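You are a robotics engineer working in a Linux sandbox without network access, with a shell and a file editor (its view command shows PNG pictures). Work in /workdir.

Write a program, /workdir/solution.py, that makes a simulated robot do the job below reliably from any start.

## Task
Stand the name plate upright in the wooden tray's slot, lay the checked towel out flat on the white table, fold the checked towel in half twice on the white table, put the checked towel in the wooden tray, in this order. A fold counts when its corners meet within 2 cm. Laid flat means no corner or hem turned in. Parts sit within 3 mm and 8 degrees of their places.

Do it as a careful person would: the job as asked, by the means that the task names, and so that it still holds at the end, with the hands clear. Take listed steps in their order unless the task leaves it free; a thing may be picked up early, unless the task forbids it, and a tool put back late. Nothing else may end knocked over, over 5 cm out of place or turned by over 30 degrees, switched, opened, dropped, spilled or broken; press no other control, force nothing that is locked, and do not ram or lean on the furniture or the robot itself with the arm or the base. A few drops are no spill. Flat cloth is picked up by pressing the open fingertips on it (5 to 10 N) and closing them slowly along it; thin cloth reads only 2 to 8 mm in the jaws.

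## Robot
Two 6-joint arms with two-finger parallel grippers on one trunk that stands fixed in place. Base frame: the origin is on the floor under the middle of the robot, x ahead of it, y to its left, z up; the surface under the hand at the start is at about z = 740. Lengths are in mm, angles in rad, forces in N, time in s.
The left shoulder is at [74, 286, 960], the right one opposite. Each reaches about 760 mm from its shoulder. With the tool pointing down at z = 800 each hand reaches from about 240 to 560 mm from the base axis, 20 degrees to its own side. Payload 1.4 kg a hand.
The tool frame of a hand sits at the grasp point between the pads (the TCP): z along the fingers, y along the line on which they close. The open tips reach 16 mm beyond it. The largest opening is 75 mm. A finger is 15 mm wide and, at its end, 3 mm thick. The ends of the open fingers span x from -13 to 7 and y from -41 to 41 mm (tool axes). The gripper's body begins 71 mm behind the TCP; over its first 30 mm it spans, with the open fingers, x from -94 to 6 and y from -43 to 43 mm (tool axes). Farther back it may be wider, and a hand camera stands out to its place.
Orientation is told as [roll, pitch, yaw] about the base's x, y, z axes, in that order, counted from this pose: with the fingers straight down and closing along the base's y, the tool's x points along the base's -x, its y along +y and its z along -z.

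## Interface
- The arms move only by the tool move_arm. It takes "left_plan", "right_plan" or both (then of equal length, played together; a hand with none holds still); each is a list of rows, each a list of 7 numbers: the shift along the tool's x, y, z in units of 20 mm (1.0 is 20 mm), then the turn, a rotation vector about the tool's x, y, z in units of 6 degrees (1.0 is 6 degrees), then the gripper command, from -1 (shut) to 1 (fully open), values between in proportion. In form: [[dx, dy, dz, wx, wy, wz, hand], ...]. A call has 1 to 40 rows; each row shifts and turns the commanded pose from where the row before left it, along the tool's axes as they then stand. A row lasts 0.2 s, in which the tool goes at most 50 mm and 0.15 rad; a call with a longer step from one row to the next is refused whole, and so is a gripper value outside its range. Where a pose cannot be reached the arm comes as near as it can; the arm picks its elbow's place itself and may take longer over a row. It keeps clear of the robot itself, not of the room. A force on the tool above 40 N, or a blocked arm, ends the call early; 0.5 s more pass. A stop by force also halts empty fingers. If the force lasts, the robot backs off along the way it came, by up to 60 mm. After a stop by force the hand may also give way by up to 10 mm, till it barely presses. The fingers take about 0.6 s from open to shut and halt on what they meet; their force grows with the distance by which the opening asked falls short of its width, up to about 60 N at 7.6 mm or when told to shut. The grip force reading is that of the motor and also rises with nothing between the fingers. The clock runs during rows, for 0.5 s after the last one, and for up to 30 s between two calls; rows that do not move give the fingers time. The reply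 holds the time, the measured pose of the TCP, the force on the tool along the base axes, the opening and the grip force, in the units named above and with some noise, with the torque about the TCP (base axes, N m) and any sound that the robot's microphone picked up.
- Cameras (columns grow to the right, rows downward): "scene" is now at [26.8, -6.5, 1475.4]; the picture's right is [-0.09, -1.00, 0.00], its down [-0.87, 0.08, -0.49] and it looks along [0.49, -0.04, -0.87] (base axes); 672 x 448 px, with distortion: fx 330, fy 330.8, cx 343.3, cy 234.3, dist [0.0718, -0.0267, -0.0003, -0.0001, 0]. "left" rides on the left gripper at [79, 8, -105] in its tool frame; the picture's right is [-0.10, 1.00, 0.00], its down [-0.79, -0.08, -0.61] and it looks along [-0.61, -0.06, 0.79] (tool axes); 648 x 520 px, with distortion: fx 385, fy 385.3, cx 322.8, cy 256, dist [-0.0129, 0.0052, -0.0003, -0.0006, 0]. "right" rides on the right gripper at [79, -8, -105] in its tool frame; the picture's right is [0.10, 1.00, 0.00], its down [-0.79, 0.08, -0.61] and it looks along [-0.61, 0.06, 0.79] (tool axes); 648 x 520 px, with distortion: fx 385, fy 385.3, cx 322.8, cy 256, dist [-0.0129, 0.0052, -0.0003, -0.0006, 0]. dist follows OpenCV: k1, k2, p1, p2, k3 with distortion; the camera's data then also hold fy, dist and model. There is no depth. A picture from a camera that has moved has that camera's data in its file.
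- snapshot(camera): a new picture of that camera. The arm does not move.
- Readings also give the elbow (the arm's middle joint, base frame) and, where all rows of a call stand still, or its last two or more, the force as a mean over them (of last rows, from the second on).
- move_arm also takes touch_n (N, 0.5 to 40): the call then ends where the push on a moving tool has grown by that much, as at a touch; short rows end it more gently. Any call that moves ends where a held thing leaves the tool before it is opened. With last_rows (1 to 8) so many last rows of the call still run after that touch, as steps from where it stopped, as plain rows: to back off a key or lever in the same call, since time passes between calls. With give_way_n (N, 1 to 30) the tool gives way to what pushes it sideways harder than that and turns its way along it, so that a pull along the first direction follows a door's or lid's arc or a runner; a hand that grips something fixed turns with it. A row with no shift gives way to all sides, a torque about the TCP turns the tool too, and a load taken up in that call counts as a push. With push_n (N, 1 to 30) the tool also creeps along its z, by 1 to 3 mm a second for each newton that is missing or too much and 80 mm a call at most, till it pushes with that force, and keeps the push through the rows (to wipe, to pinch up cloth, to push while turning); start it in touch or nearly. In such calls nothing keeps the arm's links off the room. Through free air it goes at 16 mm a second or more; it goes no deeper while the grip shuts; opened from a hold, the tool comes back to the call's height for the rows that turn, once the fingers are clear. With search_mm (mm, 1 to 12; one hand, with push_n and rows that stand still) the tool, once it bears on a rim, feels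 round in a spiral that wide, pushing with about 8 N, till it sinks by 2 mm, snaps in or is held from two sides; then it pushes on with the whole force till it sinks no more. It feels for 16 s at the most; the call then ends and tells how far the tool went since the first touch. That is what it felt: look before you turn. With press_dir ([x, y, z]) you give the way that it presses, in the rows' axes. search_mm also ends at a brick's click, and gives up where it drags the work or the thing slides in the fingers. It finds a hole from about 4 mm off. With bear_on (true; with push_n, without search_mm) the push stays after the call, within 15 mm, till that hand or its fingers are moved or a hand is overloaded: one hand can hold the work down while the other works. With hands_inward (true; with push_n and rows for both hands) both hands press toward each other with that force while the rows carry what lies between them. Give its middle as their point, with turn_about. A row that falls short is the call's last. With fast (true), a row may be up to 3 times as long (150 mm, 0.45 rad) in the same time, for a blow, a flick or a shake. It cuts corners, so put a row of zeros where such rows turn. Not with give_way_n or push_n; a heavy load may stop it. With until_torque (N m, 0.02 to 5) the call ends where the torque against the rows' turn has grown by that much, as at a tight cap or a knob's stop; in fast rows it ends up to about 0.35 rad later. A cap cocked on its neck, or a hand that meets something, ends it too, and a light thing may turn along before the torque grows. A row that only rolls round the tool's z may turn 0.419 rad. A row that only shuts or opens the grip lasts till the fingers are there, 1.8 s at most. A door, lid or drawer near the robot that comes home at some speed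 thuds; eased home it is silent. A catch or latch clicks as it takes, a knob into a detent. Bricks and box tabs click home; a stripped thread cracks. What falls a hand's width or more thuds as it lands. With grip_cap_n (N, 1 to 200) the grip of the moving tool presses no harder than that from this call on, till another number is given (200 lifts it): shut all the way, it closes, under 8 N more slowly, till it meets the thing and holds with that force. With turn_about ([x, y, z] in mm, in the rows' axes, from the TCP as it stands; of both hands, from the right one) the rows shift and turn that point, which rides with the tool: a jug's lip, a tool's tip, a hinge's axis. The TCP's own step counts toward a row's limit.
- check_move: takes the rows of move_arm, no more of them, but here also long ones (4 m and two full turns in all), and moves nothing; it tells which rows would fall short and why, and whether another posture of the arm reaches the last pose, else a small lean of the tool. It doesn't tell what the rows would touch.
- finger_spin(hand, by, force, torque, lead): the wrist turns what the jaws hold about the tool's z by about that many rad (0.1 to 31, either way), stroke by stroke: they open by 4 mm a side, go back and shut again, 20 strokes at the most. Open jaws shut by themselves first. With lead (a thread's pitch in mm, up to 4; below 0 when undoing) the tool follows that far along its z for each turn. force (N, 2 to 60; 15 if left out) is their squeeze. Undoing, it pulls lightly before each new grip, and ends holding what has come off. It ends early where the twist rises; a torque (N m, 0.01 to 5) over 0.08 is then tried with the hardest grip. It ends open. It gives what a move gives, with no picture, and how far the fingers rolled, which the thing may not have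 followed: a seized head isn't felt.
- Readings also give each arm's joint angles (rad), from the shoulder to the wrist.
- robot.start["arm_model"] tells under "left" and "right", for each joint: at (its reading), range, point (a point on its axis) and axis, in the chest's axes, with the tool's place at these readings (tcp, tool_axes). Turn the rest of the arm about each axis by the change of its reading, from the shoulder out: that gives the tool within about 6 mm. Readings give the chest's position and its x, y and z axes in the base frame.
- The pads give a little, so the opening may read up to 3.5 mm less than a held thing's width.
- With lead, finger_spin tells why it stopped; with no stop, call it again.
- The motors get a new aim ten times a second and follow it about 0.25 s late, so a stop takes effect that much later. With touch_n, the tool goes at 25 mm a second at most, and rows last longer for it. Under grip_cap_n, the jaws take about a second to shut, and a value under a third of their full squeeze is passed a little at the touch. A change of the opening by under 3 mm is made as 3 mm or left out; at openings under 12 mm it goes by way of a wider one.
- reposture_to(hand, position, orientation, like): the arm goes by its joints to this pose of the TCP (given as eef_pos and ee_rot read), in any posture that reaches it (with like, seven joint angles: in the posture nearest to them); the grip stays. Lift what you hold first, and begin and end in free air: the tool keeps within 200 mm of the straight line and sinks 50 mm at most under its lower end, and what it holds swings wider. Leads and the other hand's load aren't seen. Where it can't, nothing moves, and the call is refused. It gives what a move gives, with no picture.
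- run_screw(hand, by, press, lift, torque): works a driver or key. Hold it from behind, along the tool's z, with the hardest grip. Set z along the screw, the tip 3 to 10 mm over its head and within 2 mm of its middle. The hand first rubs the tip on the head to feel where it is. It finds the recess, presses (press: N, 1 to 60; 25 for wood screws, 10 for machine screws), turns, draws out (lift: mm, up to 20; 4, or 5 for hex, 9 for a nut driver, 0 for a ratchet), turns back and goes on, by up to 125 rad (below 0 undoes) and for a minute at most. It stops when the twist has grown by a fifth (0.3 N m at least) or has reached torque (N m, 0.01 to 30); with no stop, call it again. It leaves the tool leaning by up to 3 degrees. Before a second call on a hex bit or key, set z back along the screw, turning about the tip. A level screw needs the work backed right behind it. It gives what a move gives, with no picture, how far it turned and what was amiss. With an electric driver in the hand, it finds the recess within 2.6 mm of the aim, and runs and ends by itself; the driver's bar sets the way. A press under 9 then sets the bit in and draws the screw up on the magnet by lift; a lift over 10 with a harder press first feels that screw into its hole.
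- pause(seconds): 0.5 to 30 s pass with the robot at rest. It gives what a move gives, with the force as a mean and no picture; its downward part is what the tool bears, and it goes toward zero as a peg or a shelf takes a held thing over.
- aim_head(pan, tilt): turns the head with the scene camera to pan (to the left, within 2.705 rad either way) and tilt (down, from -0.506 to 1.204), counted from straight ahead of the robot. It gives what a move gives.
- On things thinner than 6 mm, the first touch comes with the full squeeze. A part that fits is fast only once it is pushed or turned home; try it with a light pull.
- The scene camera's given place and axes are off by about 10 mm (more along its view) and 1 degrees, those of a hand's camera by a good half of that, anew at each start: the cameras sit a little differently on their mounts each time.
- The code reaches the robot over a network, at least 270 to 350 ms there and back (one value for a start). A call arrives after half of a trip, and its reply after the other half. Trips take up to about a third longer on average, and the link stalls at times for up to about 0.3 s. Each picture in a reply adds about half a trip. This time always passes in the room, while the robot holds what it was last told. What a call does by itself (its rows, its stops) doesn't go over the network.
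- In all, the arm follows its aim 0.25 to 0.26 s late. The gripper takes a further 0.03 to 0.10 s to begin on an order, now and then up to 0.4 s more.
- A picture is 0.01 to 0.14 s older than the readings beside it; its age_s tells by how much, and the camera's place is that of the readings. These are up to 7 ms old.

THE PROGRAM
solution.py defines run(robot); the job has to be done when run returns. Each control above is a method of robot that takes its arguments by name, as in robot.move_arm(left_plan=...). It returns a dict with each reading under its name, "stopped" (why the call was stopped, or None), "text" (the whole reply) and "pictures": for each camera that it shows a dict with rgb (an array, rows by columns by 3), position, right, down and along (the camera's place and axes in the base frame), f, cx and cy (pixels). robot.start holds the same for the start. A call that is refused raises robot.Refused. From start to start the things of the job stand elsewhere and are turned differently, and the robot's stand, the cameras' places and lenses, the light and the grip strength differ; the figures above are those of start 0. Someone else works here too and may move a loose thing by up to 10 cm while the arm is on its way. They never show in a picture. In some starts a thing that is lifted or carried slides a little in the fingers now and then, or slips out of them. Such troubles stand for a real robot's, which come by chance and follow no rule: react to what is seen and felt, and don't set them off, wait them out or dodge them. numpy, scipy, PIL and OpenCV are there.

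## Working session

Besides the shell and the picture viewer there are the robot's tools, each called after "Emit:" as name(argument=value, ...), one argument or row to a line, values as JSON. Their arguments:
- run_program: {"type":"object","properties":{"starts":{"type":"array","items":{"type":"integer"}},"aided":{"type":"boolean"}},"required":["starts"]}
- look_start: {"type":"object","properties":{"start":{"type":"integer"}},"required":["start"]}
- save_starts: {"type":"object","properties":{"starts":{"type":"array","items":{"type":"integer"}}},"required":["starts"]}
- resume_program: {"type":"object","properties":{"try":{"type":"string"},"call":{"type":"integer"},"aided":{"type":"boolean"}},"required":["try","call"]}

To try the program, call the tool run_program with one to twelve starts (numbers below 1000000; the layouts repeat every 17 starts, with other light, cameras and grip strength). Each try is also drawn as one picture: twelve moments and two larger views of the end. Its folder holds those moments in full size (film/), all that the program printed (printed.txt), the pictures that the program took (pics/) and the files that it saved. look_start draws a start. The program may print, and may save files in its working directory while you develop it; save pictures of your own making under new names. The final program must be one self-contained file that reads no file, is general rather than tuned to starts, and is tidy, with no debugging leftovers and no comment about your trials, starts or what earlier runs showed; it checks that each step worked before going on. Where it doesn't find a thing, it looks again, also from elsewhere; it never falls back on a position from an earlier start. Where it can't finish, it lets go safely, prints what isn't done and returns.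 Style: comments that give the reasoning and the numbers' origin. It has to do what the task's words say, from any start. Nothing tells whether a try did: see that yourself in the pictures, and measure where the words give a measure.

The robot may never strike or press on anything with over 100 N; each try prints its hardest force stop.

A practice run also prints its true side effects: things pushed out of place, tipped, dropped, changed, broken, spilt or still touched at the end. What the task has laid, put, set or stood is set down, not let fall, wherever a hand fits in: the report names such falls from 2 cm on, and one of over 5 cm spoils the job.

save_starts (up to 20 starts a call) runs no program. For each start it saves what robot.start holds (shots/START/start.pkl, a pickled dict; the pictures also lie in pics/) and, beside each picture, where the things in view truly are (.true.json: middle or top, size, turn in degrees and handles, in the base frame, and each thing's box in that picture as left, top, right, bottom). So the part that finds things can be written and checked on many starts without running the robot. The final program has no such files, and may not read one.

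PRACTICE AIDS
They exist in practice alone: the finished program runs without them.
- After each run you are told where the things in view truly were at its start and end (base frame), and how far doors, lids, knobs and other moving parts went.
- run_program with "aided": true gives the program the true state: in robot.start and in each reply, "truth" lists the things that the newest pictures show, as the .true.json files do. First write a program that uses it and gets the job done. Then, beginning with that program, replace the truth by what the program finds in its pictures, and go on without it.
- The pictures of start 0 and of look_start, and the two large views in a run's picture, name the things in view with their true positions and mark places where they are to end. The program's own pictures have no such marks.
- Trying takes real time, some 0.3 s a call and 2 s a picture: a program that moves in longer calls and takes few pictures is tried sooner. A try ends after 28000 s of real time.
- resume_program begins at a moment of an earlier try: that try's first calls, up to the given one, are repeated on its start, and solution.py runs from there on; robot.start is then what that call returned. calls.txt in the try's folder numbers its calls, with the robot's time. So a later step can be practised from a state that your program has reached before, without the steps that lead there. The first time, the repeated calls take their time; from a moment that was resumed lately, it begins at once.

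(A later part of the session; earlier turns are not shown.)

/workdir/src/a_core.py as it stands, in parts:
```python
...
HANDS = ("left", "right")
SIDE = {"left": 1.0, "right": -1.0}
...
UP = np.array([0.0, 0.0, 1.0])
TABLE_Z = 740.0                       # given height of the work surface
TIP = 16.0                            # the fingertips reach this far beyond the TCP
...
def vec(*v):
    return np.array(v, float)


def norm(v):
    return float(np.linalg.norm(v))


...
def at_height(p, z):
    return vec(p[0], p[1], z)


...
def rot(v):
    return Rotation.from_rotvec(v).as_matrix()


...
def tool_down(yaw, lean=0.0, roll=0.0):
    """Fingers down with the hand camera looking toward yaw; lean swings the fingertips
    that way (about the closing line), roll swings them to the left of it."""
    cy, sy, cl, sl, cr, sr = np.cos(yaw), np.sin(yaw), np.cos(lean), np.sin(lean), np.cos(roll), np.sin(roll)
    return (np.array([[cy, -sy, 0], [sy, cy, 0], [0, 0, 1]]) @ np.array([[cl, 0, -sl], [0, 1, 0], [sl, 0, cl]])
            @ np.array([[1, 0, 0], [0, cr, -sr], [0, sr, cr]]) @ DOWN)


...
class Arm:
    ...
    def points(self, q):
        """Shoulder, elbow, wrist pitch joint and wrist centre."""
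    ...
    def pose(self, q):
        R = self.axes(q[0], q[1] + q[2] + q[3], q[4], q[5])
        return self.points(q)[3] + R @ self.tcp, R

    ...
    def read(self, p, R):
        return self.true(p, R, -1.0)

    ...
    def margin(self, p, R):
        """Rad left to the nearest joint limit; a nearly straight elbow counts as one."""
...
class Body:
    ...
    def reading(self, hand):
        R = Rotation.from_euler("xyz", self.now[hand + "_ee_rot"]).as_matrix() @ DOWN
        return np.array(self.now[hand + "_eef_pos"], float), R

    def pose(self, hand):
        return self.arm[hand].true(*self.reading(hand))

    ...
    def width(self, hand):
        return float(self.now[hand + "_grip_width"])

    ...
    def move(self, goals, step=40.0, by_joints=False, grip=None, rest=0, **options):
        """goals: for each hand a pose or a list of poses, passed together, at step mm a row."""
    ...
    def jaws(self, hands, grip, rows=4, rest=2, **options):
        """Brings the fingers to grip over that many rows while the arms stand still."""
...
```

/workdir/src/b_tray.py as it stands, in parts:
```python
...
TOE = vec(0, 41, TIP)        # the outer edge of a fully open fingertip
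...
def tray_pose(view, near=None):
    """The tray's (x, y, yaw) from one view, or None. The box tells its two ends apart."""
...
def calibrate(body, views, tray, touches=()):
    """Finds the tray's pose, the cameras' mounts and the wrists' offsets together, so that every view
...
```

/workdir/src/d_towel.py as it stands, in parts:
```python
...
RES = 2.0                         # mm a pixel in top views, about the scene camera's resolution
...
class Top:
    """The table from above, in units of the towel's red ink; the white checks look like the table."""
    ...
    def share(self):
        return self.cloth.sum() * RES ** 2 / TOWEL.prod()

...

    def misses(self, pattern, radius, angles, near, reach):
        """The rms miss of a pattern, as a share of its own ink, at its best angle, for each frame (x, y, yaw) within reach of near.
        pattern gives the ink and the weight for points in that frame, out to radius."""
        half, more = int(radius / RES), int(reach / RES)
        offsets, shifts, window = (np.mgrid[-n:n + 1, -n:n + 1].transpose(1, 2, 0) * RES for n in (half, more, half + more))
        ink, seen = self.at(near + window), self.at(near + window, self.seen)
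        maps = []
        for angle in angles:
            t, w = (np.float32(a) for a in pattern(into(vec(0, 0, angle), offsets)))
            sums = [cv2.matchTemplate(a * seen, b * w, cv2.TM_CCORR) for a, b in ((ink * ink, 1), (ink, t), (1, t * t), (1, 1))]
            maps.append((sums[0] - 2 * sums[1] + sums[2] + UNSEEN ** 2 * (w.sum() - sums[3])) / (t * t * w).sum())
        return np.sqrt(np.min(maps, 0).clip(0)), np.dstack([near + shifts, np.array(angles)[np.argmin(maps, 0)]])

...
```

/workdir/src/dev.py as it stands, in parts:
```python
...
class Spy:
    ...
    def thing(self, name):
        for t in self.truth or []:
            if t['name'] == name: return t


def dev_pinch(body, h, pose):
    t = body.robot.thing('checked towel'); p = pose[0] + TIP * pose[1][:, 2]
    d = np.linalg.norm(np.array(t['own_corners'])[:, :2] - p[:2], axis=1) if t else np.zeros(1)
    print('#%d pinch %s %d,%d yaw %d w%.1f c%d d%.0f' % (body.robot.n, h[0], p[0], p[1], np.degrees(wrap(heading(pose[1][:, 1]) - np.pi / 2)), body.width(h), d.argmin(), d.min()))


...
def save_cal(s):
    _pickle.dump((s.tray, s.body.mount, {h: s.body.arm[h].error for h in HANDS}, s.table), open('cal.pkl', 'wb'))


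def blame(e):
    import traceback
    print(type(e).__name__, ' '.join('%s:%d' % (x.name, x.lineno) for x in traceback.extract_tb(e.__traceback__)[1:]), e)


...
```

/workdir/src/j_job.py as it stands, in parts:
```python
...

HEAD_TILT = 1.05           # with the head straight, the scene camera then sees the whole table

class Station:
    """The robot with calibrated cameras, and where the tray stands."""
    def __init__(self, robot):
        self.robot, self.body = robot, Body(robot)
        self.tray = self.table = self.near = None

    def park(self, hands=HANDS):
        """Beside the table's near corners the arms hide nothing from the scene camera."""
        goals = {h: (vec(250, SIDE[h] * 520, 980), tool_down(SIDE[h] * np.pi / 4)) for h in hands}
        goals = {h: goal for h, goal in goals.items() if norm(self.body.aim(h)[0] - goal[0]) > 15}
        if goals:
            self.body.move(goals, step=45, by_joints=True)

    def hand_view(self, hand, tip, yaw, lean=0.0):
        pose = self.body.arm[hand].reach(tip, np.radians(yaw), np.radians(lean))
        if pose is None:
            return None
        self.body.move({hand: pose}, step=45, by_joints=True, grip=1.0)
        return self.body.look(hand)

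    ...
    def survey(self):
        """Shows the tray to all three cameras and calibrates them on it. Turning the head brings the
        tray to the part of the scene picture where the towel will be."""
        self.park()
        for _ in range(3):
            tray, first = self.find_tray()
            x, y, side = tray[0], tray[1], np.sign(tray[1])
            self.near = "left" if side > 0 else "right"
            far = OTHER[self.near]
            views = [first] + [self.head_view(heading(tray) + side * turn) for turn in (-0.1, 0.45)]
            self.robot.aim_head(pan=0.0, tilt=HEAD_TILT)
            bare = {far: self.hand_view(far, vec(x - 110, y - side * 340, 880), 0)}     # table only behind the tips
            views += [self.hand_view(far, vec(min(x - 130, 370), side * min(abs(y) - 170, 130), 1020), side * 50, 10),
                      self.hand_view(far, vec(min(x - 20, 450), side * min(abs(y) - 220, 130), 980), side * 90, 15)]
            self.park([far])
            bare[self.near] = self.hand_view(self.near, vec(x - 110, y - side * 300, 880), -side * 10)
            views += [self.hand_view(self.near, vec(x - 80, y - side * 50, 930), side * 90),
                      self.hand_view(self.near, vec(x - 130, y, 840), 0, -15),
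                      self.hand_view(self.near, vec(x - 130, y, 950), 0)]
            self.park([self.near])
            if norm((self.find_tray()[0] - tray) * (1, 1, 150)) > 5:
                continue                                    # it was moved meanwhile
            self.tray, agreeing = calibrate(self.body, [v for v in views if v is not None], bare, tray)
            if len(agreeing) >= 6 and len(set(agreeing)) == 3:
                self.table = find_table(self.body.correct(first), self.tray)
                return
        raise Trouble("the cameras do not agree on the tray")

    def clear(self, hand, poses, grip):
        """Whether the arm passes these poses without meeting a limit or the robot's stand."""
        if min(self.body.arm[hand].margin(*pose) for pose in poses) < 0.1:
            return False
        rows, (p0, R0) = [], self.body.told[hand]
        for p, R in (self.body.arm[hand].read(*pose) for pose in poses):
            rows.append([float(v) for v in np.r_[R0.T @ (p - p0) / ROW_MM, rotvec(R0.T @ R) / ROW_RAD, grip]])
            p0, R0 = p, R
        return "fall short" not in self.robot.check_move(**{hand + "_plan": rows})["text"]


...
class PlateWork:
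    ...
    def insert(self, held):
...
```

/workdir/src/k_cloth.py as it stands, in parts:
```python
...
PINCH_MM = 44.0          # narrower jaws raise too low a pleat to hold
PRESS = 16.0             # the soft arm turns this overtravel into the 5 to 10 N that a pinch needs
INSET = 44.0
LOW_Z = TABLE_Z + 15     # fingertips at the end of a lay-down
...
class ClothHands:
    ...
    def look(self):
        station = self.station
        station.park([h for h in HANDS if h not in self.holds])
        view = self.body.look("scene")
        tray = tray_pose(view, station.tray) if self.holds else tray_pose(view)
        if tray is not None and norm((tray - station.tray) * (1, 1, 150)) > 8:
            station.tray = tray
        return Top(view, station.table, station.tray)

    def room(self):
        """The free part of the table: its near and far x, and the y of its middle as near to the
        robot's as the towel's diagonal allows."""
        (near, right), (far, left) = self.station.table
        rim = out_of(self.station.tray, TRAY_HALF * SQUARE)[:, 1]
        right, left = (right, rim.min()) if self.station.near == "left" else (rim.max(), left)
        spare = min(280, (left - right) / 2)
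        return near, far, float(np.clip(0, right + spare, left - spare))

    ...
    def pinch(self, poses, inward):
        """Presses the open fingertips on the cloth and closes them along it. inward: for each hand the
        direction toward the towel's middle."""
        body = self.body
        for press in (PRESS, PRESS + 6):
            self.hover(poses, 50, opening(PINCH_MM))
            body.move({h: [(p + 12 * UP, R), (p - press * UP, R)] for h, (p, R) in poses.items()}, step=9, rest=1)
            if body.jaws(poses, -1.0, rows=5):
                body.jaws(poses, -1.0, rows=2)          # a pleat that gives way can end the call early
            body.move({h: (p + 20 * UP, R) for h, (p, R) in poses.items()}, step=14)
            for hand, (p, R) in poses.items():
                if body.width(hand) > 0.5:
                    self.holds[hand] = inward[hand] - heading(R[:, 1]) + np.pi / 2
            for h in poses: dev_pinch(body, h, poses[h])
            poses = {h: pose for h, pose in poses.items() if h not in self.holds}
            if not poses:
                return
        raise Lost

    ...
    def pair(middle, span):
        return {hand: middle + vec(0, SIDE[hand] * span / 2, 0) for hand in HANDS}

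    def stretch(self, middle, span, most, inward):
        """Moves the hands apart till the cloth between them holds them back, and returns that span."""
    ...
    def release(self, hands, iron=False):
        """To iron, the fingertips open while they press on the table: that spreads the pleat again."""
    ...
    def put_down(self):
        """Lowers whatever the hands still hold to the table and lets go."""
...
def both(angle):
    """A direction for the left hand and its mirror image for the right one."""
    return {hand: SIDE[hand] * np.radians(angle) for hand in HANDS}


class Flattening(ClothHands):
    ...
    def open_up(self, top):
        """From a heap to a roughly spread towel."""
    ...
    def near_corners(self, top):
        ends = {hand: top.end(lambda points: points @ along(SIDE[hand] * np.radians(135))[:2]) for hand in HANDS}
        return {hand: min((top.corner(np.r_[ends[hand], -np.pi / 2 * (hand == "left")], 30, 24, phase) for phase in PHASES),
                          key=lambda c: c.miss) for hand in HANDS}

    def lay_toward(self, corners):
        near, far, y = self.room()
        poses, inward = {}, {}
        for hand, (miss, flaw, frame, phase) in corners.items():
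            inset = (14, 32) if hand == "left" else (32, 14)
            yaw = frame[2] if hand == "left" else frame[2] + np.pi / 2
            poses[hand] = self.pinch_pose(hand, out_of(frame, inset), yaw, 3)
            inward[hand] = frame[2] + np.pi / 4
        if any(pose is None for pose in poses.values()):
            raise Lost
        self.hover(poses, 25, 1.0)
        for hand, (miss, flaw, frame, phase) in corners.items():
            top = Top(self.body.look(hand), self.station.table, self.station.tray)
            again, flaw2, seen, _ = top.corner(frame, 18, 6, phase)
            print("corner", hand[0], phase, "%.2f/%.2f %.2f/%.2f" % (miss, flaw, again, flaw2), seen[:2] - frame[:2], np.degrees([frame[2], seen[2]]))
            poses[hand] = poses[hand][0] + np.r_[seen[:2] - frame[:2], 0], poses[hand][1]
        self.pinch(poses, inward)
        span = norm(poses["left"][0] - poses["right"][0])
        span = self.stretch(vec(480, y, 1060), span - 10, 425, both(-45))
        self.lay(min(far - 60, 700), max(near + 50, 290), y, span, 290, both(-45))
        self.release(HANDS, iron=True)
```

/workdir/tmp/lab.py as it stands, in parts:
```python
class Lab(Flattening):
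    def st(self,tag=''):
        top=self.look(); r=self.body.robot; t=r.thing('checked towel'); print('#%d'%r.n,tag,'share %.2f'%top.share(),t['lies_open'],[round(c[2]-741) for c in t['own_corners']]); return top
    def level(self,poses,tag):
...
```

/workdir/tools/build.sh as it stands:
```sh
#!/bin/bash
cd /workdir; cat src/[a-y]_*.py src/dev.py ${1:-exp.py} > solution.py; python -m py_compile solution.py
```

View /workdir/tmp/a.png

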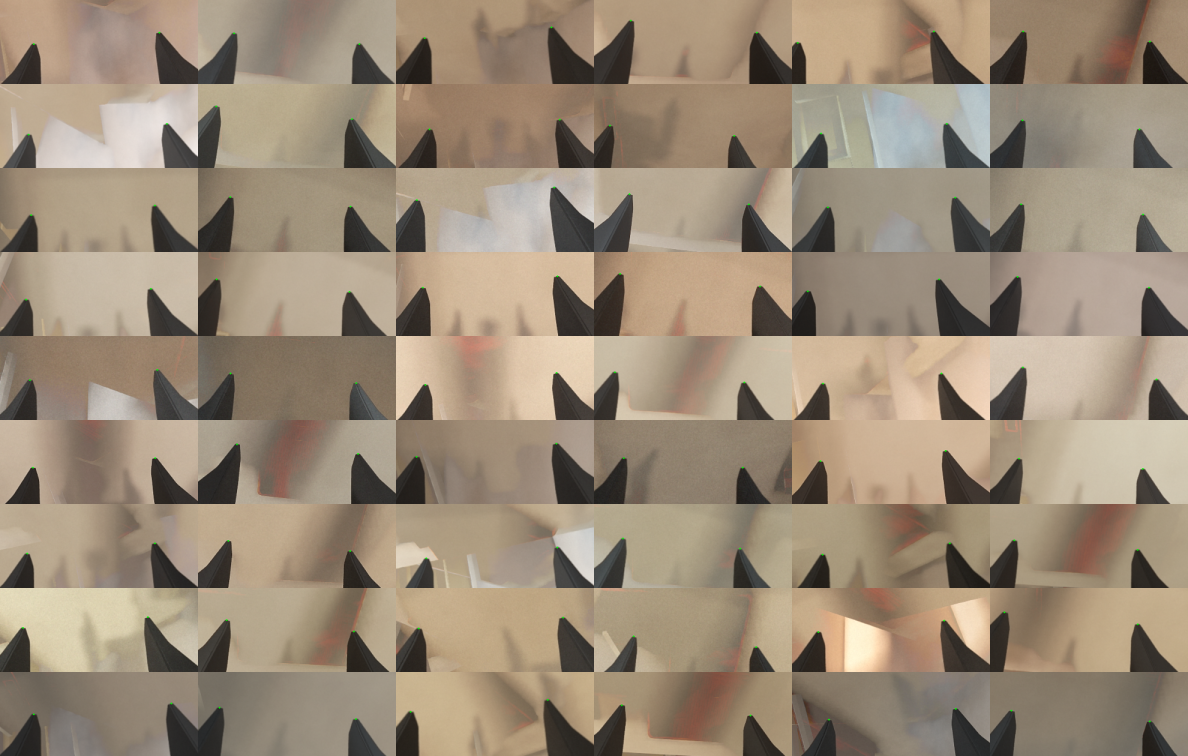

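```bash
cd /workdir && python - <<'E'
s=open('src/j_job.py').read()
s=s.replace("self.tray = self.table = self.near = None","self.tray = self.table = self.near = self.surveyed = None")
s=s.replace('''            bare = {far: self.hand_view(far, vec(x - 110, y - side * 340, 880), 0)}     # table only behind the tips
            views += [self.hand_view(far, vec(min(x - 130, 370)''','''            views += [self.hand_view(far, vec(min(x - 110, 380), side * min(abs(y) - 340, 40), 880), 0),   # for the fingertips
                      self.hand_view(far, vec(min(x - 130, 370)''')
s=s.replace('''            bare[self.near] = self.hand_view(self.near, vec(x - 110, y - side * 300, 880), -side * 10)
            views += [self.hand_view(self.near, vec(x - 80''','''            views += [self.hand_view(self.near, vec(x - 110, y - side * 300, 880), -side * 10),
                      self.hand_view(self.near, vec(x - 80''')
s=s.replace('''            self.tray, agreeing = calibrate(self.body, [v for v in views if v is not None], bare, tray)
''','''            self.surveyed = [view for view in views if view is not None], tray
            self.tray, agreeing = calibrate(self.body, *self.surveyed)
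''')
s=s.replace('''    def clear(self, hand, poses, grip):''','''    def look_at_table(self, holding=()):
        """The table from above, with the free hands out of the way. The tray may have been moved."""
        self.park([hand for hand in HANDS if hand not in holding])
        view = self.body.look("scene")
        tray = None if holding else tray_pose(view)
        if tray is not None:
            self.tray = tray
        return Top(view, self.table, self.tray)

    def feel_table(self):
        """A pinch needs both fingertips level within a degree, which the cameras alone don't give. So
        each hand bears on the bare table with one fingertip and then the other, in two directions."""
        body, touches = self.body, []
        for hand in HANDS:
            base = body.arm[hand].base[:2]
            for _ in range(3):
                spots = self.look_at_table().bare(70)
                spots = spots[(np.linalg.norm(spots - base, axis=1) < 450) & (spots[:, 0] > 280)]
                if not len(spots):
                    break
                spot = spots[np.linalg.norm(spots - vec(420, SIDE[hand] * 150), axis=1).argmin()]
                felt = []
                for yaw in (0.0, -SIDE[hand] * np.pi / 2):
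                    for side in (-1, 1):
                        R = tool_down(yaw, 0.0, side * np.radians(-5))
                        p = at_height(spot, TABLE_Z) - TIP * R[:, 2]
                        if side < 0:
                            body.move({hand: (p + 45 * UP, R)}, by_joints=True, grip=1.0)
                        body.move({hand: [(p + 12 * UP, R)] * (side < 0) + [(p - PRESS * UP, R)]}, step=9, rest=2)
                        felt.append((hand, side, body.reading(hand)))
                    body.move({hand: (p + 60 * UP, R)}, step=20)
                if np.linalg.norm(self.look_at_table().bare(50) - spot, axis=1).min() < 5:    # and it still is bare
                    touches += felt
                    break
        calibrate(body, *self.surveyed, touches)

    def clear(self, hand, poses, grip):''')
s=s.replace("HEAD_TILT = 1.05 ","PRESS = 16.0               # the soft arm turns this overtravel into the 5 to 10 N that a pinch needs\nHEAD_TILT = 1.05 ")
open('src/j_job.py','w').write(s)

s=open('src/d_towel.py').read()
s=s.replace('''    def misses(self''','''    def bare(self, clearance):
        """The points with nothing but table that far round them."""
        free = (self.seen & ~self.cloth).astype(np.uint8)
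        return self.points[cv2.distanceTransform(free, cv2.DIST_L2, 5) * RES >= clearance]

    def misses(self''',1)
open('src/d_towel.py','w').write(s)

s=open('src/k_cloth.py').read()
s=s.replace("PRESS = 16.0             # the soft arm turns this overtravel into the 5 to 10 N that a pinch needs\n","")
i=s.index("        station = self.station\n        station.park("); j=s.index("    def room(")
s=s[:i]+"        return self.station.look_at_table(self.holds)\n\n"+s[j:]
s=s.replace('''step=9, rest=1)
            if body.jaws(poses''','''step=9, rest=1)
            felt = {h: (np.degrees(body.pose(h)[1][2, 1]), body.pose(h)[1][:, 0] @ body.now[h + "_moment"], body.tip(h)[2] - TABLE_Z, body.now[h + "_wrist_force"][2]) for h in poses}
            if body.jaws(poses''')
s=s.replace("dev_pinch(body, h, poses[h])","dev_pinch(body, h, poses[h], felt[h])")
i=s.index("        span = norm(poses[\"left\"][0] - poses[\"right\"][0])")
s=s[:i]+'''        span = norm(poses["left"][0] - poses["right"][0])
        span = self.stretch(vec(480, y, 1060), span - 10, 425, both(-45))
        start, end = min(far - 60, 700), max(near + 50, 290)
        self.square(y, span, [(start, 1045, 0)], 30)
        self.square(y, span, [(start + s * (end + 20 - start), 787 + 258 * (1 - s) ** 1.4, 0) for s in np.linspace(0, 1, 8)[1:]], 25)
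        self.square(y, span, [(end, 785, -35)], 25)
        self.square(y, span, [(end, 755, -35), (end, 748, 0)], 10)
        self.release(HANDS, iron=True)

    def square(self, y, span, way, step):
        goals = {hand: [] for hand in HANDS}
        for x, z, least in way:
            for tilt in range(least, 80, 5):
                poses = {}
                for hand, tip in self.pair(vec(x, y, z), span).items():
                    R = rot(vec(0, -np.radians(tilt), 0)) @ tool_down(-SIDE[hand] * np.pi / 2)
                    poses[hand] = tip - TIP * R[:, 2], R
                if all(self.body.arm[hand].margin(*poses[hand]) > 0.1 for hand in HANDS):
                    break
            else:
                print("no square", x, z)
                raise Lost
            for hand in HANDS:
                goals[hand].append(poses[hand])
        stopped = self.body.move(goals, step=step)
        if stopped or any(self.body.width(hand) < 0.3 for hand in HANDS):
            print("STOP", stopped)
            raise Lost
'''
s=s.replace("    spare = min(280,","    spare = min(250,")
open('src/k_cloth.py','w').write(s)
s=open('src/dev.py').read()
s=s.replace("def dev_pinch(body, h, pose):","def dev_pinch(body, h, pose, felt=(0, 0, 0, 0)):")
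s=s.replace("c%d d%.0f' % (","c%d d%.0f r%.1f M%.2f z%.0f F%.0f' % (").replace("d.argmin(), d.min()))","d.argmin(), d.min(), *felt))").replace("'#%d pinch %s %d,%d yaw %d","'#%d %s %d,%d y%d")
open('src/dev.py','w').write(s)
E
cat > exp.py <<'E'

def run(robot):
    r=Spy(robot,False); s=Station(r); s.survey(); save_cal(s); e0={h:s.body.arm[h].error.copy() for h in HANDS}
    s.feel_table(); save_cal(s); print(*[np.degrees(s.body.arm[h].error-e0[h]) for h in HANDS])
    f=Flattening(s)
    def st():
        top=f.look(); t=r.thing('checked towel'); print('#%d'%r.n,'share %.2f'%top.share(),t['lies_open'],[round(c[2]-741) for c in t['own_corners']]); return top
    for k in range(4):
        try:
            f.open_up(st()); top=st(); f.lay_toward(f.near_corners(top)); st(); break
        except Exception as e:
            blame(e); f.put_down()
            if k==3: st()
E
tools/build.sh && python -c "import solution" && python - <<'E'
import sys; sys.path.insert(0,'/workdir/tools')
from off import *
for s in (-1,1):
    R=tool_down(0,0,s*np.radians(-5)); print(s,(R@(TOE*(1,s,1)))[2],(R@(TOE*(1,-s,1)))[2])
E
```

```text
-1 -19.512500622121912 -12.365729716813943
1 -19.512500622121912 -12.365729716813943
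```

Emit:
run_program(
  starts=[0,1,3,4,5,7,8,9,11,14],
  aided=true,
)

```text
start 0: the program ran to its end; ended at 260 s after 109 calls; force stops 0; side effects: none; picture: runs/038_start0/film.png
truly, at the start (base frame, mm): name plate middle [210.0, -448.0, 768.0], turned -102.0 degrees; checked towel middle [447.0, 238.0, 759.0], its own corners [[408.0, 245.0, 741.0], [339.0, 164.0, 770.0], [445.0, 144.0, 741.0], [608.0, 287.0, 741.0]], 30% lying open; white table top [480.0, -55.0, 740.0], turned -90.0 degrees; linen tray top [470.0, -420.0, 746.0], turned -90.0 degrees; wooden tray middle [461.0, -420.0, 755.0], turned -90.0 degrees
truly, at the end (base frame, mm): name plate middle [210.0, -448.0, 768.0], turned -102.0 degrees; checked towel middle [403.0, 24.0, 743.0], its own corners [[546.0, -189.0, 742.0], [243.0, -183.0, 741.0], [318.0, 208.0, 743.0], [543.0, 225.0, 770.0]], 88% lying open; white table top [480.0, -55.0, 740.0], turned -90.0 degrees; linen tray top [470.0, -420.0, 746.0], turned -90.0 degrees; wooden tray middle [461.0, -420.0, 755.0], turned -90.0 degrees
[-0.2  0.3  0.5 -1.5  0.3 -0.6] [-0.1 -0.1  0.1 -0.1  0.7  0.3]
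#49 share 0.27 0.3 [0, 29, 0, 0]
#54 l 576,266 y-73 w2.7 c3 d17 r0.5 M0.15 z2 F5
#62 r 502,38 y40 w2.7 c1 d46 r-0.0 M0.01 z7 F7
  span 418 lag 14
#80 r 468,-70 y74 w1.9 c0 d20 r0.0 M-0.03 z3 F8
  span 352 lag 14
#89 share 0.73 0.78 [1, 0, 3, 0]
corner l (0, 0) 0.36/0.52 0.66/0.77 [-16.  12.] [-103.5 -103.5]
corner r (0, 0) 0.17/0.13 0.32/0.18 [0. 4.] [0. 0.]
#96 l 471,152 y-103 w2.3 c2 d43 r1.5 M-0.08 z2 F6
#96 r 442,-196 y90 w2.3 c1 d19 r-0.2 M-0.17 z1 F8
  span 406 lag 25
#109 share 0.84 0.88 [1, 0, 2, 29]

start 1: the program ran to its end; ended at 311 s after 127 calls; force stops 0; side effects: none; picture: runs/038_start1/film.png
truly, at the start (base frame, mm): name plate middle [319.0, -364.0, 768.0], turned -89.0 degrees; checked towel middle [547.0, 238.0, 759.0], its own corners [[508.0, 245.0, 741.0], [439.0, 164.0, 770.0], [545.0, 144.0, 741.0], [708.0, 287.0, 741.0]], 30% lying open; white table top [580.0, -55.0, 740.0], turned -90.0 degrees; linen tray top [570.0, -420.0, 746.0], turned -90.0 degrees; wooden tray middle [561.0, -420.0, 755.0], turned -90.0 degrees
truly, at the end (base frame, mm): name plate middle [319.0, -364.0, 768.0], turned -89.0 degrees; checked towel middle [640.0, -62.0, 746.0], its own corners [[720.0, 191.0, 753.0], [619.0, -61.0, 741.0], [430.0, -205.0, 751.0], [726.0, -222.0, 741.0]], 46% lying open; white table top [580.0, -55.0, 740.0], turned -90.0 degrees; linen tray top [570.0, -420.0, 746.0], turned -90.0 degrees; wooden tray middle [561.0, -420.0, 755.0], turned -90.0 degrees
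[-0.3 -0.1  0.4  0.2  0.7 -0.1] [-0.5 -0.4 -0.1  2.3  0.5  3. ]
#50 share 0.25 0.3 [0, 26, 0, 0]
#55 l 654,268 y-32 w0.0 c3 d114 r0.7 M0.10 z4 F5
#59 l 654,268 y-32 w2.9 c3 d97 r1.2 M0.04 z3 F4
#67 r 380,92 y-20 w2.6 c1 d42 r1.3 M-0.02 z6 F7
  span 296 lag 19
Lost open_up:1349 
#80 share 0.40 0.48 [0, 0, 0, 0]
#85 l 516,-52 y-80 w1.7 c0 d30 r1.5 M0.05 z7 F4
#94 r 422,32 y0 w3.2 c2 d52 r1.1 M-0.10 z7 F7
  span 472 lag 17
#115 r 478,-120 y74 w2.3 c3 d31 r-0.6 M-0.20 z2 F7
  span 413 lag 16
#124 share 0.36 0.46 [12, 0, 10, 0]
Lost lay_toward:1377 
#125 share 0.36 0.46 [12, 0, 10, 0]
unreachable left [688. 124.]
unreachable left [610. -56.]
Trouble open_up:1334 pull:1318 the towel is out of reach
#126 share 0.36 0.46 [12, 0, 10, 0]
unreachable left [688. 124.]
unreachable left [640.  -6.]
Trouble open_up:1334 pull:1318 the towel is out of reach
#127 share 0.36 0.46 [12, 0, 10, 0]

start 3: the program ran to its end; ended at 460 s after 173 calls; force stops 0; side effects: none; picture: runs/038_start3/film.png
truly, at the start (base frame, mm): name plate middle [210.0, -361.0, 768.0], turned -75.0 degrees; checked towel middle [397.0, 238.0, 759.0], its own corners [[358.0, 245.0, 741.0], [289.0, 164.0, 770.0], [395.0, 144.0, 741.0], [558.0, 287.0, 741.0]], 30% lying open; white table top [430.0, -55.0, 740.0], turned -90.0 degrees; linen tray top [420.0, -420.0, 746.0], turned -90.0 degrees; wooden tray middle [411.0, -420.0, 755.0], turned -90.0 degrees
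truly, at the end (base frame, mm): name plate middle [210.0, -361.0, 768.0], turned -75.0 degrees; checked towel middle [339.0, -40.0, 746.0], its own corners [[395.0, 149.0, 741.0], [476.0, 49.0, 741.0], [275.0, -265.0, 746.0], [466.0, -137.0, 753.0]], 48% lying open; white table top [430.0, -55.0, 740.0], turned -90.0 degrees; linen tray top [420.0, -420.0, 746.0], turned -90.0 degrees; wooden tray middle [411.0, -420.0, 755.0], turned -90.0 degrees
[-0.5  0.3  0.3 -0.9 -0.3 -0.7] [ 0.   0.2  0.1 -0.3  0.2  0.3]
#49 share 0.26 0.3 [0, 29, 0, 0]
#54 l 516,264 y-72 w2.3 c3 d29 r0.4 M0.17 z1 F6
#62 r 350,78 y5 w0.8 c1 d51 r1.0 M-0.09 z8 F6
  span 288 lag 16
Lost open_up:1349 
#74 share 0.61 0.69 [0, 1, 0, 4]
#79 l 512,188 y-43 w0.0 c2 d59 r0.1 M-0.07 z1 F5
#83 l 512,188 y-43 w2.3 c2 d46 r0.4 M0.23 z1 F9
#91 r 372,60 y5 w2.0 c0 d59 r0.5 M-0.08 z5 F7
  span 384 lag 14
Lost open_up:1349 
#107 share 0.42 0.49 [2, 1, 2, 0]
#112 l 424,-142 y-84 w2.0 c1 d34 r1.0 M0.10 z6 F6
#120 r 398,0 y0 w2.0 c3 d24 r0.3 M0.02 z4 F6
  span 432 lag 16
#138 r 418,-98 y84 w0.0 c2 d66 r-0.1 M-0.23 z3 F8
#143 r 418,-98 y84 w0.0 c2 d79 r-0.3 M-0.32 z3 F10
Lost open_up:1352 pinch_end:1229 pinch:1212 
#148 share 0.43 0.49 [0, 17, 5, 8]
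#153 l 496,90 y-59 w2.0 c0 d32 r0.1 M0.09 z2 F6
#161 r 346,-18 y-15 w3.5 c2 d16 r0.8 M0.16 z5 F10
  span 361 lag 13
Lost open_up:1349 
#173 share 0.43 0.48 [0, 0, 5, 12]

start 4: the program ran to its end; ended at 446 s after 162 calls; force stops 0; side effects: none; picture: runs/038_start4/film.png
truly, at the start (base frame, mm): name plate middle [249.0, -356.0, 768.0], turned -122.0 degrees; checked towel middle [447.0, 388.0, 759.0], its own corners [[408.0, 395.0, 741.0], [339.0, 314.0, 770.0], [445.0, 294.0, 741.0], [608.0, 437.0, 741.0]], 30% lying open; white table top [480.0, 95.0, 740.0], turned -90.0 degrees; linen tray top [470.0, -270.0, 746.0], turned -90.0 degrees; wooden tray middle [461.0, -270.0, 755.0], turned -90.0 degrees
truly, at the end (base frame, mm): name plate middle [249.0, -356.0, 768.0], turned -122.0 degrees; checked towel middle [342.0, 61.0, 748.0], its own corners [[425.0, 218.0, 745.0], [527.0, 176.0, 741.0], [269.0, -110.0, 749.0], [318.0, -71.0, 744.0]], 48% lying open; white table top [480.0, 95.0, 740.0], turned -90.0 degrees; linen tray top [470.0, -270.0, 746.0], turned -90.0 degrees; wooden tray middle [461.0, -270.0, 755.0], turned -90.0 degrees
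[-0.8  0.2  0.1 -0.6 -0.7 -0.7] [-0.3  0.1  0.1  0.2  0.1  0.1]
#49 share 0.26 0.3 [0, 29, 0, 0]
#54 l 568,404 y-83 w2.6 c3 d34 r0.4 M0.16 z3 F7
#62 r 418,70 y-37 w2.6 c0 d41 r0.9 M-0.01 z5 F8
  span 332 lag 15
Lost open_up:1349 
#76 share 0.62 0.71 [0, 0, 0, 12]
#81 l 514,222 y-60 w0.0 c2 d63 r0.1 M0.07 z2 F6
#85 l 514,222 y-60 w2.0 c2 d45 r0.4 M0.18 z2 F8
#93 r 362,40 y5 w2.6 c0 d16 r0.4 M0.13 z4 F7
  span 358 lag 17
Lost open_up:1349 
#107 share 0.44 0.5 [13, 0, 1, 0]
#112 l 412,-58 y-133 w2.0 c1 d28 r0.5 M0.18 z4 F6
#120 r 388,54 y2 w3.2 c3 d40 r0.3 M-0.06 z5 F6
  span 367 lag 21
Lost open_up:1349 
#135 share 0.55 0.62 [0, 13, 0, 0]
#140 l 530,188 y-55 w2.0 c0 d32 r0.5 M0.05 z3 F5
#148 r 472,54 y15 w2.6 c2 d46 r0.7 M-0.06 z5 F5
  span 354 lag 17
Lost open_up:1349 
#162 share 0.41 0.48 [4, 0, 8, 3]

start 5: the program ran to its end; ended at 339 s after 133 calls; force stops 0; side effects: none; picture: runs/038_start5/film.png
truly, at the start (base frame, mm): name plate middle [238.0, -357.0, 768.0], turned -58.0 degrees; checked towel middle [447.0, 238.0, 759.0], its own corners [[408.0, 245.0, 741.0], [339.0, 164.0, 770.0], [445.0, 144.0, 741.0], [608.0, 287.0, 741.0]], 30% lying open; white table top [480.0, -55.0, 740.0], turned -90.0 degrees; linen tray top [470.0, -420.0, 746.0], turned -90.0 degrees; wooden tray middle [461.0, -420.0, 755.0], turned -90.0 degrees
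truly, at the end (base frame, mm): name plate middle [238.0, -357.0, 768.0], turned -58.0 degrees; checked towel middle [319.0, 13.0, 745.0], its own corners [[290.0, -243.0, 747.0], [416.0, -132.0, 744.0], [291.0, 272.0, 747.0], [471.0, 138.0, 741.0]], 54% lying open; white table top [480.0, -55.0, 740.0], turned -90.0 degrees; linen tray top [470.0, -420.0, 746.0], turned -90.0 degrees; wooden tray middle [461.0, -420.0, 755.0], turned -90.0 degrees
[-0.  -0.   0.2 -0.3  0.1 -0.2] [ 0.2  0.2  0.2 -0.3  0.5  0.5]
#49 share 0.26 0.3 [0, 29, 0, 0]
#54 l 572,274 y-81 w2.3 c3 d19 r0.5 M0.15 z2 F7
#62 r 396,64 y-13 w3.5 c0 d34 r0.6 M0.15 z7 F6
  span 357 lag 17
Lost open_up:1349 
#77 share 0.50 0.56 [14, 4, 0, 9]
#82 l 522,70 y-85 w2.0 c2 d16 r0.5 M0.14 z3 F6
#90 r 382,-38 y-2 w2.0 c0 d27 r0.5 M0.16 z4 F9
  span 443 lag 14
#107 r 400,-132 y81 w3.5 c1 d34 r-0.2 M-0.09 z2 F9
  span 390 lag 24
#116 share 0.38 0.45 [4, 2, 3, 9]
corner l (0, 0) 0.58/0.86 0.70/1.23 [-2. -2.] [-114. -108.]
corner r (1, 1) 0.59/1.17 0.76/1.37 [ 16. -12.] [ 4.5 10.5]
#123 l 679,172 y-34 w2.3 c2 d12 r1.3 M0.05 z7 F5
#123 r 618,-269 y114 w2.7 c0 d19 r-1.5 M-0.16 z4 F6
  span 438 lag 0
#133 share 0.49 0.54 [6, 3, 6, 0]

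start 7: the program ran to its end; ended at 440 s after 166 calls; force stops 0; side effects: none; picture: runs/038_start7/film.png
truly, at the start (base frame, mm): name plate middle [358.0, -180.0, 768.0], turned -115.0 degrees; checked towel middle [547.0, 388.0, 759.0], its own corners [[508.0, 395.0, 741.0], [439.0, 314.0, 770.0], [545.0, 294.0, 741.0], [708.0, 437.0, 741.0]], 30% lying open; white table top [580.0, 95.0, 740.0], turned -90.0 degrees; linen tray top [570.0, -270.0, 746.0], turned -90.0 degrees; wooden tray middle [561.0, -270.0, 755.0], turned -90.0 degrees
truly, at the end (base frame, mm): name plate middle [358.0, -180.0, 768.0], turned -115.0 degrees; checked towel middle [391.0, 236.0, 761.0], its own corners [[346.0, 272.0, 741.0], [347.0, 82.0, 741.0], [424.0, 206.0, 745.0], [352.0, 334.0, 756.0]], 25% lying open; white table top [580.0, 95.0, 740.0], turned -90.0 degrees; linen tray top [570.0, -270.0, 746.0], turned -90.0 degrees
[-0.1  0.2  0.3 -0.9 -0.1 -0.3] [-0.5  0.1  0.1 -0.3 -0.3 -0. ]
#49 share 0.25 0.3 [0, 29, 0, 0]
#54 l 666,426 y-12 w2.1 c3 d34 r0.7 M0.05 z6 F3
#62 r 348,90 y0 w2.1 c1 d43 r0.4 M0.17 z4 F8
  span 392 lag 15
#81 r 468,66 y76 w1.9 c0 d27 r-0.6 M-0.09 z5 F7
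  span 297 lag 24
#90 share 0.50 0.58 [0, 0, 1, 0]
corner l (1, 0) 0.39/0.51 0.70/0.60 [-18.   0.] [-91.5 -97.5]
corner r (0, 0) 0.19/0.18 0.84/0.60 [6. 0.] [3.  7.5]
#97 l 423,1 y-91 w0.0 c1 d104 r-0.5 M-0.02 z66 F-1
#97 r 453,-88 y93 w0.0 c1 d41 r-0.1 M0.03 z61 F0
#101 l 423,1 y-91 w0.0 c1 d104 r-0.7 M0.06 z65 F0
#101 r 453,-88 y93 w0.0 c1 d41 r-0.1 M0.00 z61 F1
Lost lay_toward:1384 pinch:1212 
#103 share 0.50 0.58 [0, 0, 1, 0]
#108 l 442,-70 y-36 w2.4 c1 d22 r-0.4 M0.02 z5 F6
#116 r 412,116 y9 w3.0 c3 d29 r0.9 M-0.01 z6 F4
  span 339 lag 24
Lost open_up:1349 
#133 share 0.33 0.37 [0, 2, -54, 0]
#138 l 450,232 y-37 w2.9 c1 d46 r-0.0 M0.16 z4 F10
Lost open_up:1339 
#144 share 0.32 0.33 [0, 31, 0, 22]
#149 l 460,290 y83 w1.9 c0 d67 r-0.5 M-0.11 z1 F8
#157 r 380,128 y-7 w0.0 c1 d57 r0.9 M-0.01 z115 F0
#161 r 380,128 y-7 w0.0 c1 d57 r0.9 M-0.02 z114 F-1
Lost open_up:1341 pinch_end:1229 pinch:1212 
#166 share 0.22 0.25 [0, 0, 4, 15]

start 8: the program ran to its end; ended at 595 s after 215 calls; force stops 0; side effects: none; picture: runs/038_start8/film.png
truly, at the start (base frame, mm): name plate middle [329.0, -442.0, 768.0], turned -107.0 degrees; checked towel middle [497.0, 188.0, 759.0], its own corners [[458.0, 195.0, 741.0], [389.0, 114.0, 770.0], [495.0, 94.0, 741.0], [658.0, 237.0, 741.0]], 30% lying open; white table top [530.0, -105.0, 740.0], turned -90.0 degrees; linen tray top [520.0, -470.0, 746.0], turned -90.0 degrees; wooden tray middle [511.0, -470.0, 755.0], turned -90.0 degrees
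truly, at the end (base frame, mm): name plate middle [329.0, -442.0, 768.0], turned -107.0 degrees; checked towel middle [392.0, 37.0, 743.0], its own corners [[545.0, 250.0, 741.0], [286.0, 209.0, 760.0], [236.0, -176.0, 742.0], [537.0, -173.0, 745.0]], 91% lying open; white table top [530.0, -105.0, 740.0], turned -90.0 degrees; linen tray top [520.0, -470.0, 746.0], turned -90.0 degrees; wooden tray middle [511.0, -470.0, 755.0], turned -90.0 degrees
[ 0.2  0.3  0.5 -1.5  0.6  0.1] [ 0.1  0.   0.1 -0.4  0.9  0.7]
#49 share 0.26 0.3 [0, 29, 0, 0]
#54 l 620,228 y-54 w2.3 c3 d23 r1.3 M0.09 z5 F4
#62 r 440,-8 y0 w2.3 c1 d30 r0.2 M0.16 z4 F6
  span 418 lag 17
#79 r 502,96 y72 w0.0 c2 d68 r-1.0 M-0.10 z7 F3
#83 r 502,96 y72 w1.9 c2 d54 r-0.9 M-0.05 z7 F6
  span 239 lag 24
#91 share 0.69 0.76 [0, 25, 0, 1]
corner l (1, 1) 0.37/0.79 0.51/0.71 [-18. -14.] [-85.5 -79.5]
corner r (0, 1) 0.36/0.62 0.72/1.01 [ 2. -4.] [22.5 19.5]
#98 l 372,82 y-85 w2.3 c0 d48 r0.1 M0.43 z1 F19
#98 r 370,-116 y112 w0.0 c1 d42 r-0.3 M-0.21 z1 F12
#102 r 370,-116 y112 w2.3 c1 d65 r-0.7 M0.09 z0 F15
STOP fell short {'left': array([407.,  98., 758.]), 'right': array([ 374., -114.,  765.])} time: 262.6
Lost lay_toward:1386 stretch:1254 carry:1244 
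#108 share 0.64 0.7 [0, 0, 0, 0]
#113 l 418,84 y-103 w2.3 c0 d38 r1.1 M0.18 z3 F7
#121 r 398,46 y-15 w2.3 c2 d42 r1.2 M-0.01 z5 F6
  span 327 lag 15
STOP fell short {'left': array([315., 142., 759.]), 'right': array([ 298., -152.,  757.])} time: 337.0
Lost open_up:1346 lay:1272 carry:1244 
#132 share 0.28 0.32 [18, 0, 2, 1]
#137 l 508,104 y-84 w3.0 c1 d7 r-0.4 M0.34 z2 F11
#145 r 456,-2 y-20 w3.4 c3 d51 r0.9 M0.02 z4 F5
  span 374 lag 23
Lost open_up:1349 
#158 share 0.28 0.33 [7, 4, 0, 2]
#163 l 432,44 y-76 w2.3 c0 d16 r-0.4 M-0.19 z2 F13
#171 r 370,-48 y-30 w3.0 c2 d47 r1.0 M0.12 z4 F7
  span 431 lag 16
#187 r 398,-112 y68 w2.3 c3 d20 r-0.2 M-0.21 z3 F7
  span 375 lag 25
#196 share 0.87 0.95 [0, 24, 1, 3]
corner l (1, 0) 0.31/0.52 0.47/0.69 [-6. -6.] [-88.5 -87. ]
corner r (0, 1) 0.23/0.19 0.34/0.38 [0. 2.] [ 0.  -1.5]
#203 l 436,128 y-88 w2.3 c1 d34 r-0.8 M-0.07 z2 F11
#203 r 450,-206 y90 w2.3 c2 d26 r-0.6 M-0.16 z2 F8
  span 369 lag 18
#215 share 0.85 0.91 [0, 19, 1, 4]

start 9: the program ran to its end; ended at 343 s after 135 calls; force stops 0; side effects: none; picture: runs/038_start9/film.png
truly, at the start (base frame, mm): name plate middle [276.0, -302.0, 768.0], turned -74.0 degrees; checked towel middle [497.0, 288.0, 759.0], its own corners [[458.0, 295.0, 741.0], [389.0, 214.0, 770.0], [495.0, 194.0, 741.0], [658.0, 337.0, 741.0]], 30% lying open; white table top [530.0, -5.0, 740.0], turned -90.0 degrees; linen tray top [520.0, -370.0, 746.0], turned -90.0 degrees; wooden tray middle [511.0, -370.0, 755.0], turned -90.0 degrees
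truly, at the end (base frame, mm): name plate middle [276.0, -302.0, 768.0], turned -74.0 degrees; checked towel middle [387.0, -29.0, 743.0], its own corners [[290.0, -164.0, 741.0], [522.0, -235.0, 747.0], [534.0, 180.0, 744.0], [243.0, 180.0, 741.0]], 86% lying open; white table top [530.0, -5.0, 740.0], turned -90.0 degrees; linen tray top [520.0, -370.0, 746.0], turned -90.0 degrees; wooden tray middle [511.0, -370.0, 755.0], turned -90.0 degrees
[-0.6  0.1  0.4 -1.3 -0.3 -0.5] [-0.3  0.3 -0.2  0.1  0.5 -0. ]
#49 share 0.26 0.3 [0, 29, 0, 0]
#54 l 622,314 y-32 w2.2 c3 d24 r1.0 M0.13 z3 F6
#62 r 358,-2 y8 w2.9 c1 d75 r0.4 M0.16 z5 F8
  span 348 lag 15
Lost open_up:1349 
#74 share 0.42 0.48 [0, 3, 0, 3]
#79 l 470,-2 y-102 w1.5 c2 d32 r0.5 M0.14 z5 F6
#87 r 334,-56 y-5 w0.0 c0 d63 r0.3 M0.24 z3 F9
#91 r 334,-56 y-5 w2.9 c0 d58 r0.2 M0.29 z3 F14
  span 444 lag 15
#107 r 410,-126 y52 w2.2 c1 d44 r0.1 M-0.16 z3 F9
  span 390 lag 24
#116 share 0.81 0.89 [0, 3, 2, 0]
corner l (1, 1) 0.15/0.08 0.28/0.20 [4. 2.] [-84. -84.]
corner r (1, 1) 0.32/0.28 0.57/0.83 [-4. 18.] [7.5 9. ]
#123 l 429,157 y-84 w2.2 c3 d29 r0.2 M0.22 z2 F10
#123 r 453,-169 y97 w3.1 c0 d25 r-0.9 M-0.01 z2 F7
  span 362 lag 19
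#135 share 0.81 0.86 [0, 6, 3, 0]

start 11: the program ran to its end; ended at 344 s after 135 calls; force stops 0; side effects: none; picture: runs/038_start11/film.png
truly, at the start (base frame, mm): name plate middle [181.0, -220.0, 768.0], turned -94.0 degrees; checked towel middle [397.0, 388.0, 759.0], its own corners [[358.0, 395.0, 741.0], [289.0, 314.0, 770.0], [395.0, 294.0, 741.0], [558.0, 437.0, 741.0]], 30% lying open; white table top [430.0, 95.0, 740.0], turned -90.0 degrees; linen tray top [420.0, -270.0, 746.0], turned -90.0 degrees; wooden tray middle [411.0, -270.0, 755.0], turned -90.0 degrees
truly, at the end (base frame, mm): name plate middle [181.0, -220.0, 768.0], turned -94.0 degrees; checked towel middle [316.0, 109.0, 746.0], its own corners [[290.0, 359.0, 745.0], [431.0, 140.0, 741.0], [241.0, -141.0, 741.0], [384.0, 55.0, 741.0]], 50% lying open; white table top [430.0, 95.0, 740.0], turned -90.0 degrees; linen tray top [420.0, -269.0, 746.0], turned -90.0 degrees; wooden tray middle [411.0, -269.0, 755.0], turned -90.0 degrees
[-0.5  0.  -0.1  0.  -0.3 -0.4] [ 0.2  0.6  0.1 -0.2  0.3  0.6]
#49 share 0.26 0.3 [0, 29, 0, 0]
#54 l 522,414 y-72 w2.3 c3 d19 r0.6 M0.16 z2 F6
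#62 r 482,74 y-5 w2.9 c1 d38 r1.7 M0.08 z7 F6
  span 365 lag 21
Lost open_up:1349 
#77 share 0.35 0.4 [0, 0, 0, 0]
#82 l 462,-6 y-125 w2.3 c0 d20 r0.5 M0.10 z4 F6
#90 r 382,50 y-30 w3.2 c2 d36 r1.0 M0.12 z6 F6
  span 393 lag 19
#108 r 402,-12 y65 w2.0 c3 d38 r-0.1 M-0.06 z4 F8
  span 339 lag 14
#117 share 0.42 0.48 [0, 8, 0, 0]
corner l (1, 1) 0.54/0.99 0.78/1.78 [8. 0.] [ -94.5 -100.5]
corner r (1, 1) 0.47/0.86 0.62/0.68 [6. 6.] [ 9.  13.5]
#124 l 658,235 y-54 w2.3 c0 d40 r1.6 M0.07 z6 F5
#124 r 485,-135 y99 w2.0 c2 d26 r-0.5 M-0.19 z2 F6
  span 425 lag 8
#135 share 0.44 0.5 [4, 0, 0, 0]

start 14: the program ran to its end; ended at 516 s after 196 calls; force stops 0; side effects: none; picture: runs/038_start14/film.png
truly, at the start (base frame, mm): name plate middle [335.0, -290.0, 768.0], turned -83.0 degrees; checked towel middle [547.0, 338.0, 759.0], its own corners [[508.0, 345.0, 741.0], [439.0, 264.0, 770.0], [545.0, 244.0, 741.0], [708.0, 387.0, 741.0]], 30% lying open; white table top [580.0, 45.0, 740.0], turned -90.0 degrees; linen tray top [570.0, -320.0, 746.0], turned -90.0 degrees; wooden tray middle [561.0, -320.0, 755.0], turned -90.0 degrees
truly, at the end (base frame, mm): name plate middle [335.0, -290.0, 768.0], turned -83.0 degrees; checked towel middle [446.0, 55.0, 744.0], its own corners [[288.0, -138.0, 748.0], [589.0, -143.0, 741.0], [594.0, 198.0, 765.0], [345.0, 130.0, 761.0]], 77% lying open; white table top [580.0, 45.0, 740.0], turned -90.0 degrees; linen tray top [570.0, -320.0, 746.0], turned -90.0 degrees; wooden tray middle [561.0, -320.0, 755.0], turned -90.0 degrees
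[-0.4 -0.1  0.2 -0.5 -0.4 -0.5] [ 0.1  0.2  0.1 -0.3  0.5  0.5]
#49 share 0.26 0.3 [0, 29, 0, 0]
#54 l 672,358 y-23 w1.9 c3 d27 r1.3 M0.02 z6 F3
#62 r 330,18 y11 w8.5 c1 d34 r0.5 M0.13 z5 F8
  span 358 lag 17
Lost open_up:1349 
#75 share 0.44 0.49 [0, 0, 1, 0]
#80 l 540,8 y-68 w0.0 c0 d47 r0.6 M0.07 z6 F4
#84 l 540,8 y-68 w1.9 c0 d38 r0.6 M0.09 z5 F5
#92 r 370,60 y-2 w5.2 c2 d28 r0.6 M0.22 z6 F7
  span 387 lag 23
Lost open_up:1349 
#108 share 0.41 0.46 [4, 0, 20, 0]
#113 l 500,96 y-72 w2.2 c1 d32 r-0.1 M-0.06 z3 F4
#121 r 418,14 y-5 w2.6 c3 d25 r0.7 M0.19 z5 F6
  span 359 lag 18
Lost open_up:1349 
#134 share 0.39 0.44 [6, 0, 4, 5]
#139 l 432,-126 y-97 w1.9 c2 d32 r0.3 M0.07 z7 F4
#147 r 390,56 y0 w2.2 c1 d43 r0.2 M0.23 z4 F8
  span 462 lag 23
#168 r 412,-20 y59 w2.2 c1 d42 r-0.2 M-0.08 z3 F6
  span 335 lag 18
#177 share 0.68 0.77 [1, 0, 19, 18]
corner l (0, 0) 0.52/1.05 0.64/1.39 [-4.  0.] [-76.5 -78. ]
corner r (1, 1) 0.36/0.74 0.49/0.60 [-6.  6.] [6. 6.]
#184 l 412,125 y-76 w2.2 c3 d58 r0.2 M-0.11 z2 F9
#184 r 450,-160 y95 w2.2 c0 d11 r-0.5 M-0.22 z2 F9
  span 323 lag 12
#196 share 0.70 0.77 [7, 0, 24, 20]
```

```bash
cd /workdir
FIRST=10 COLS=7 python tools/seq.py tmp/a.png 038 3.0 0 1 3 4 5
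```

```text
(no output)
```

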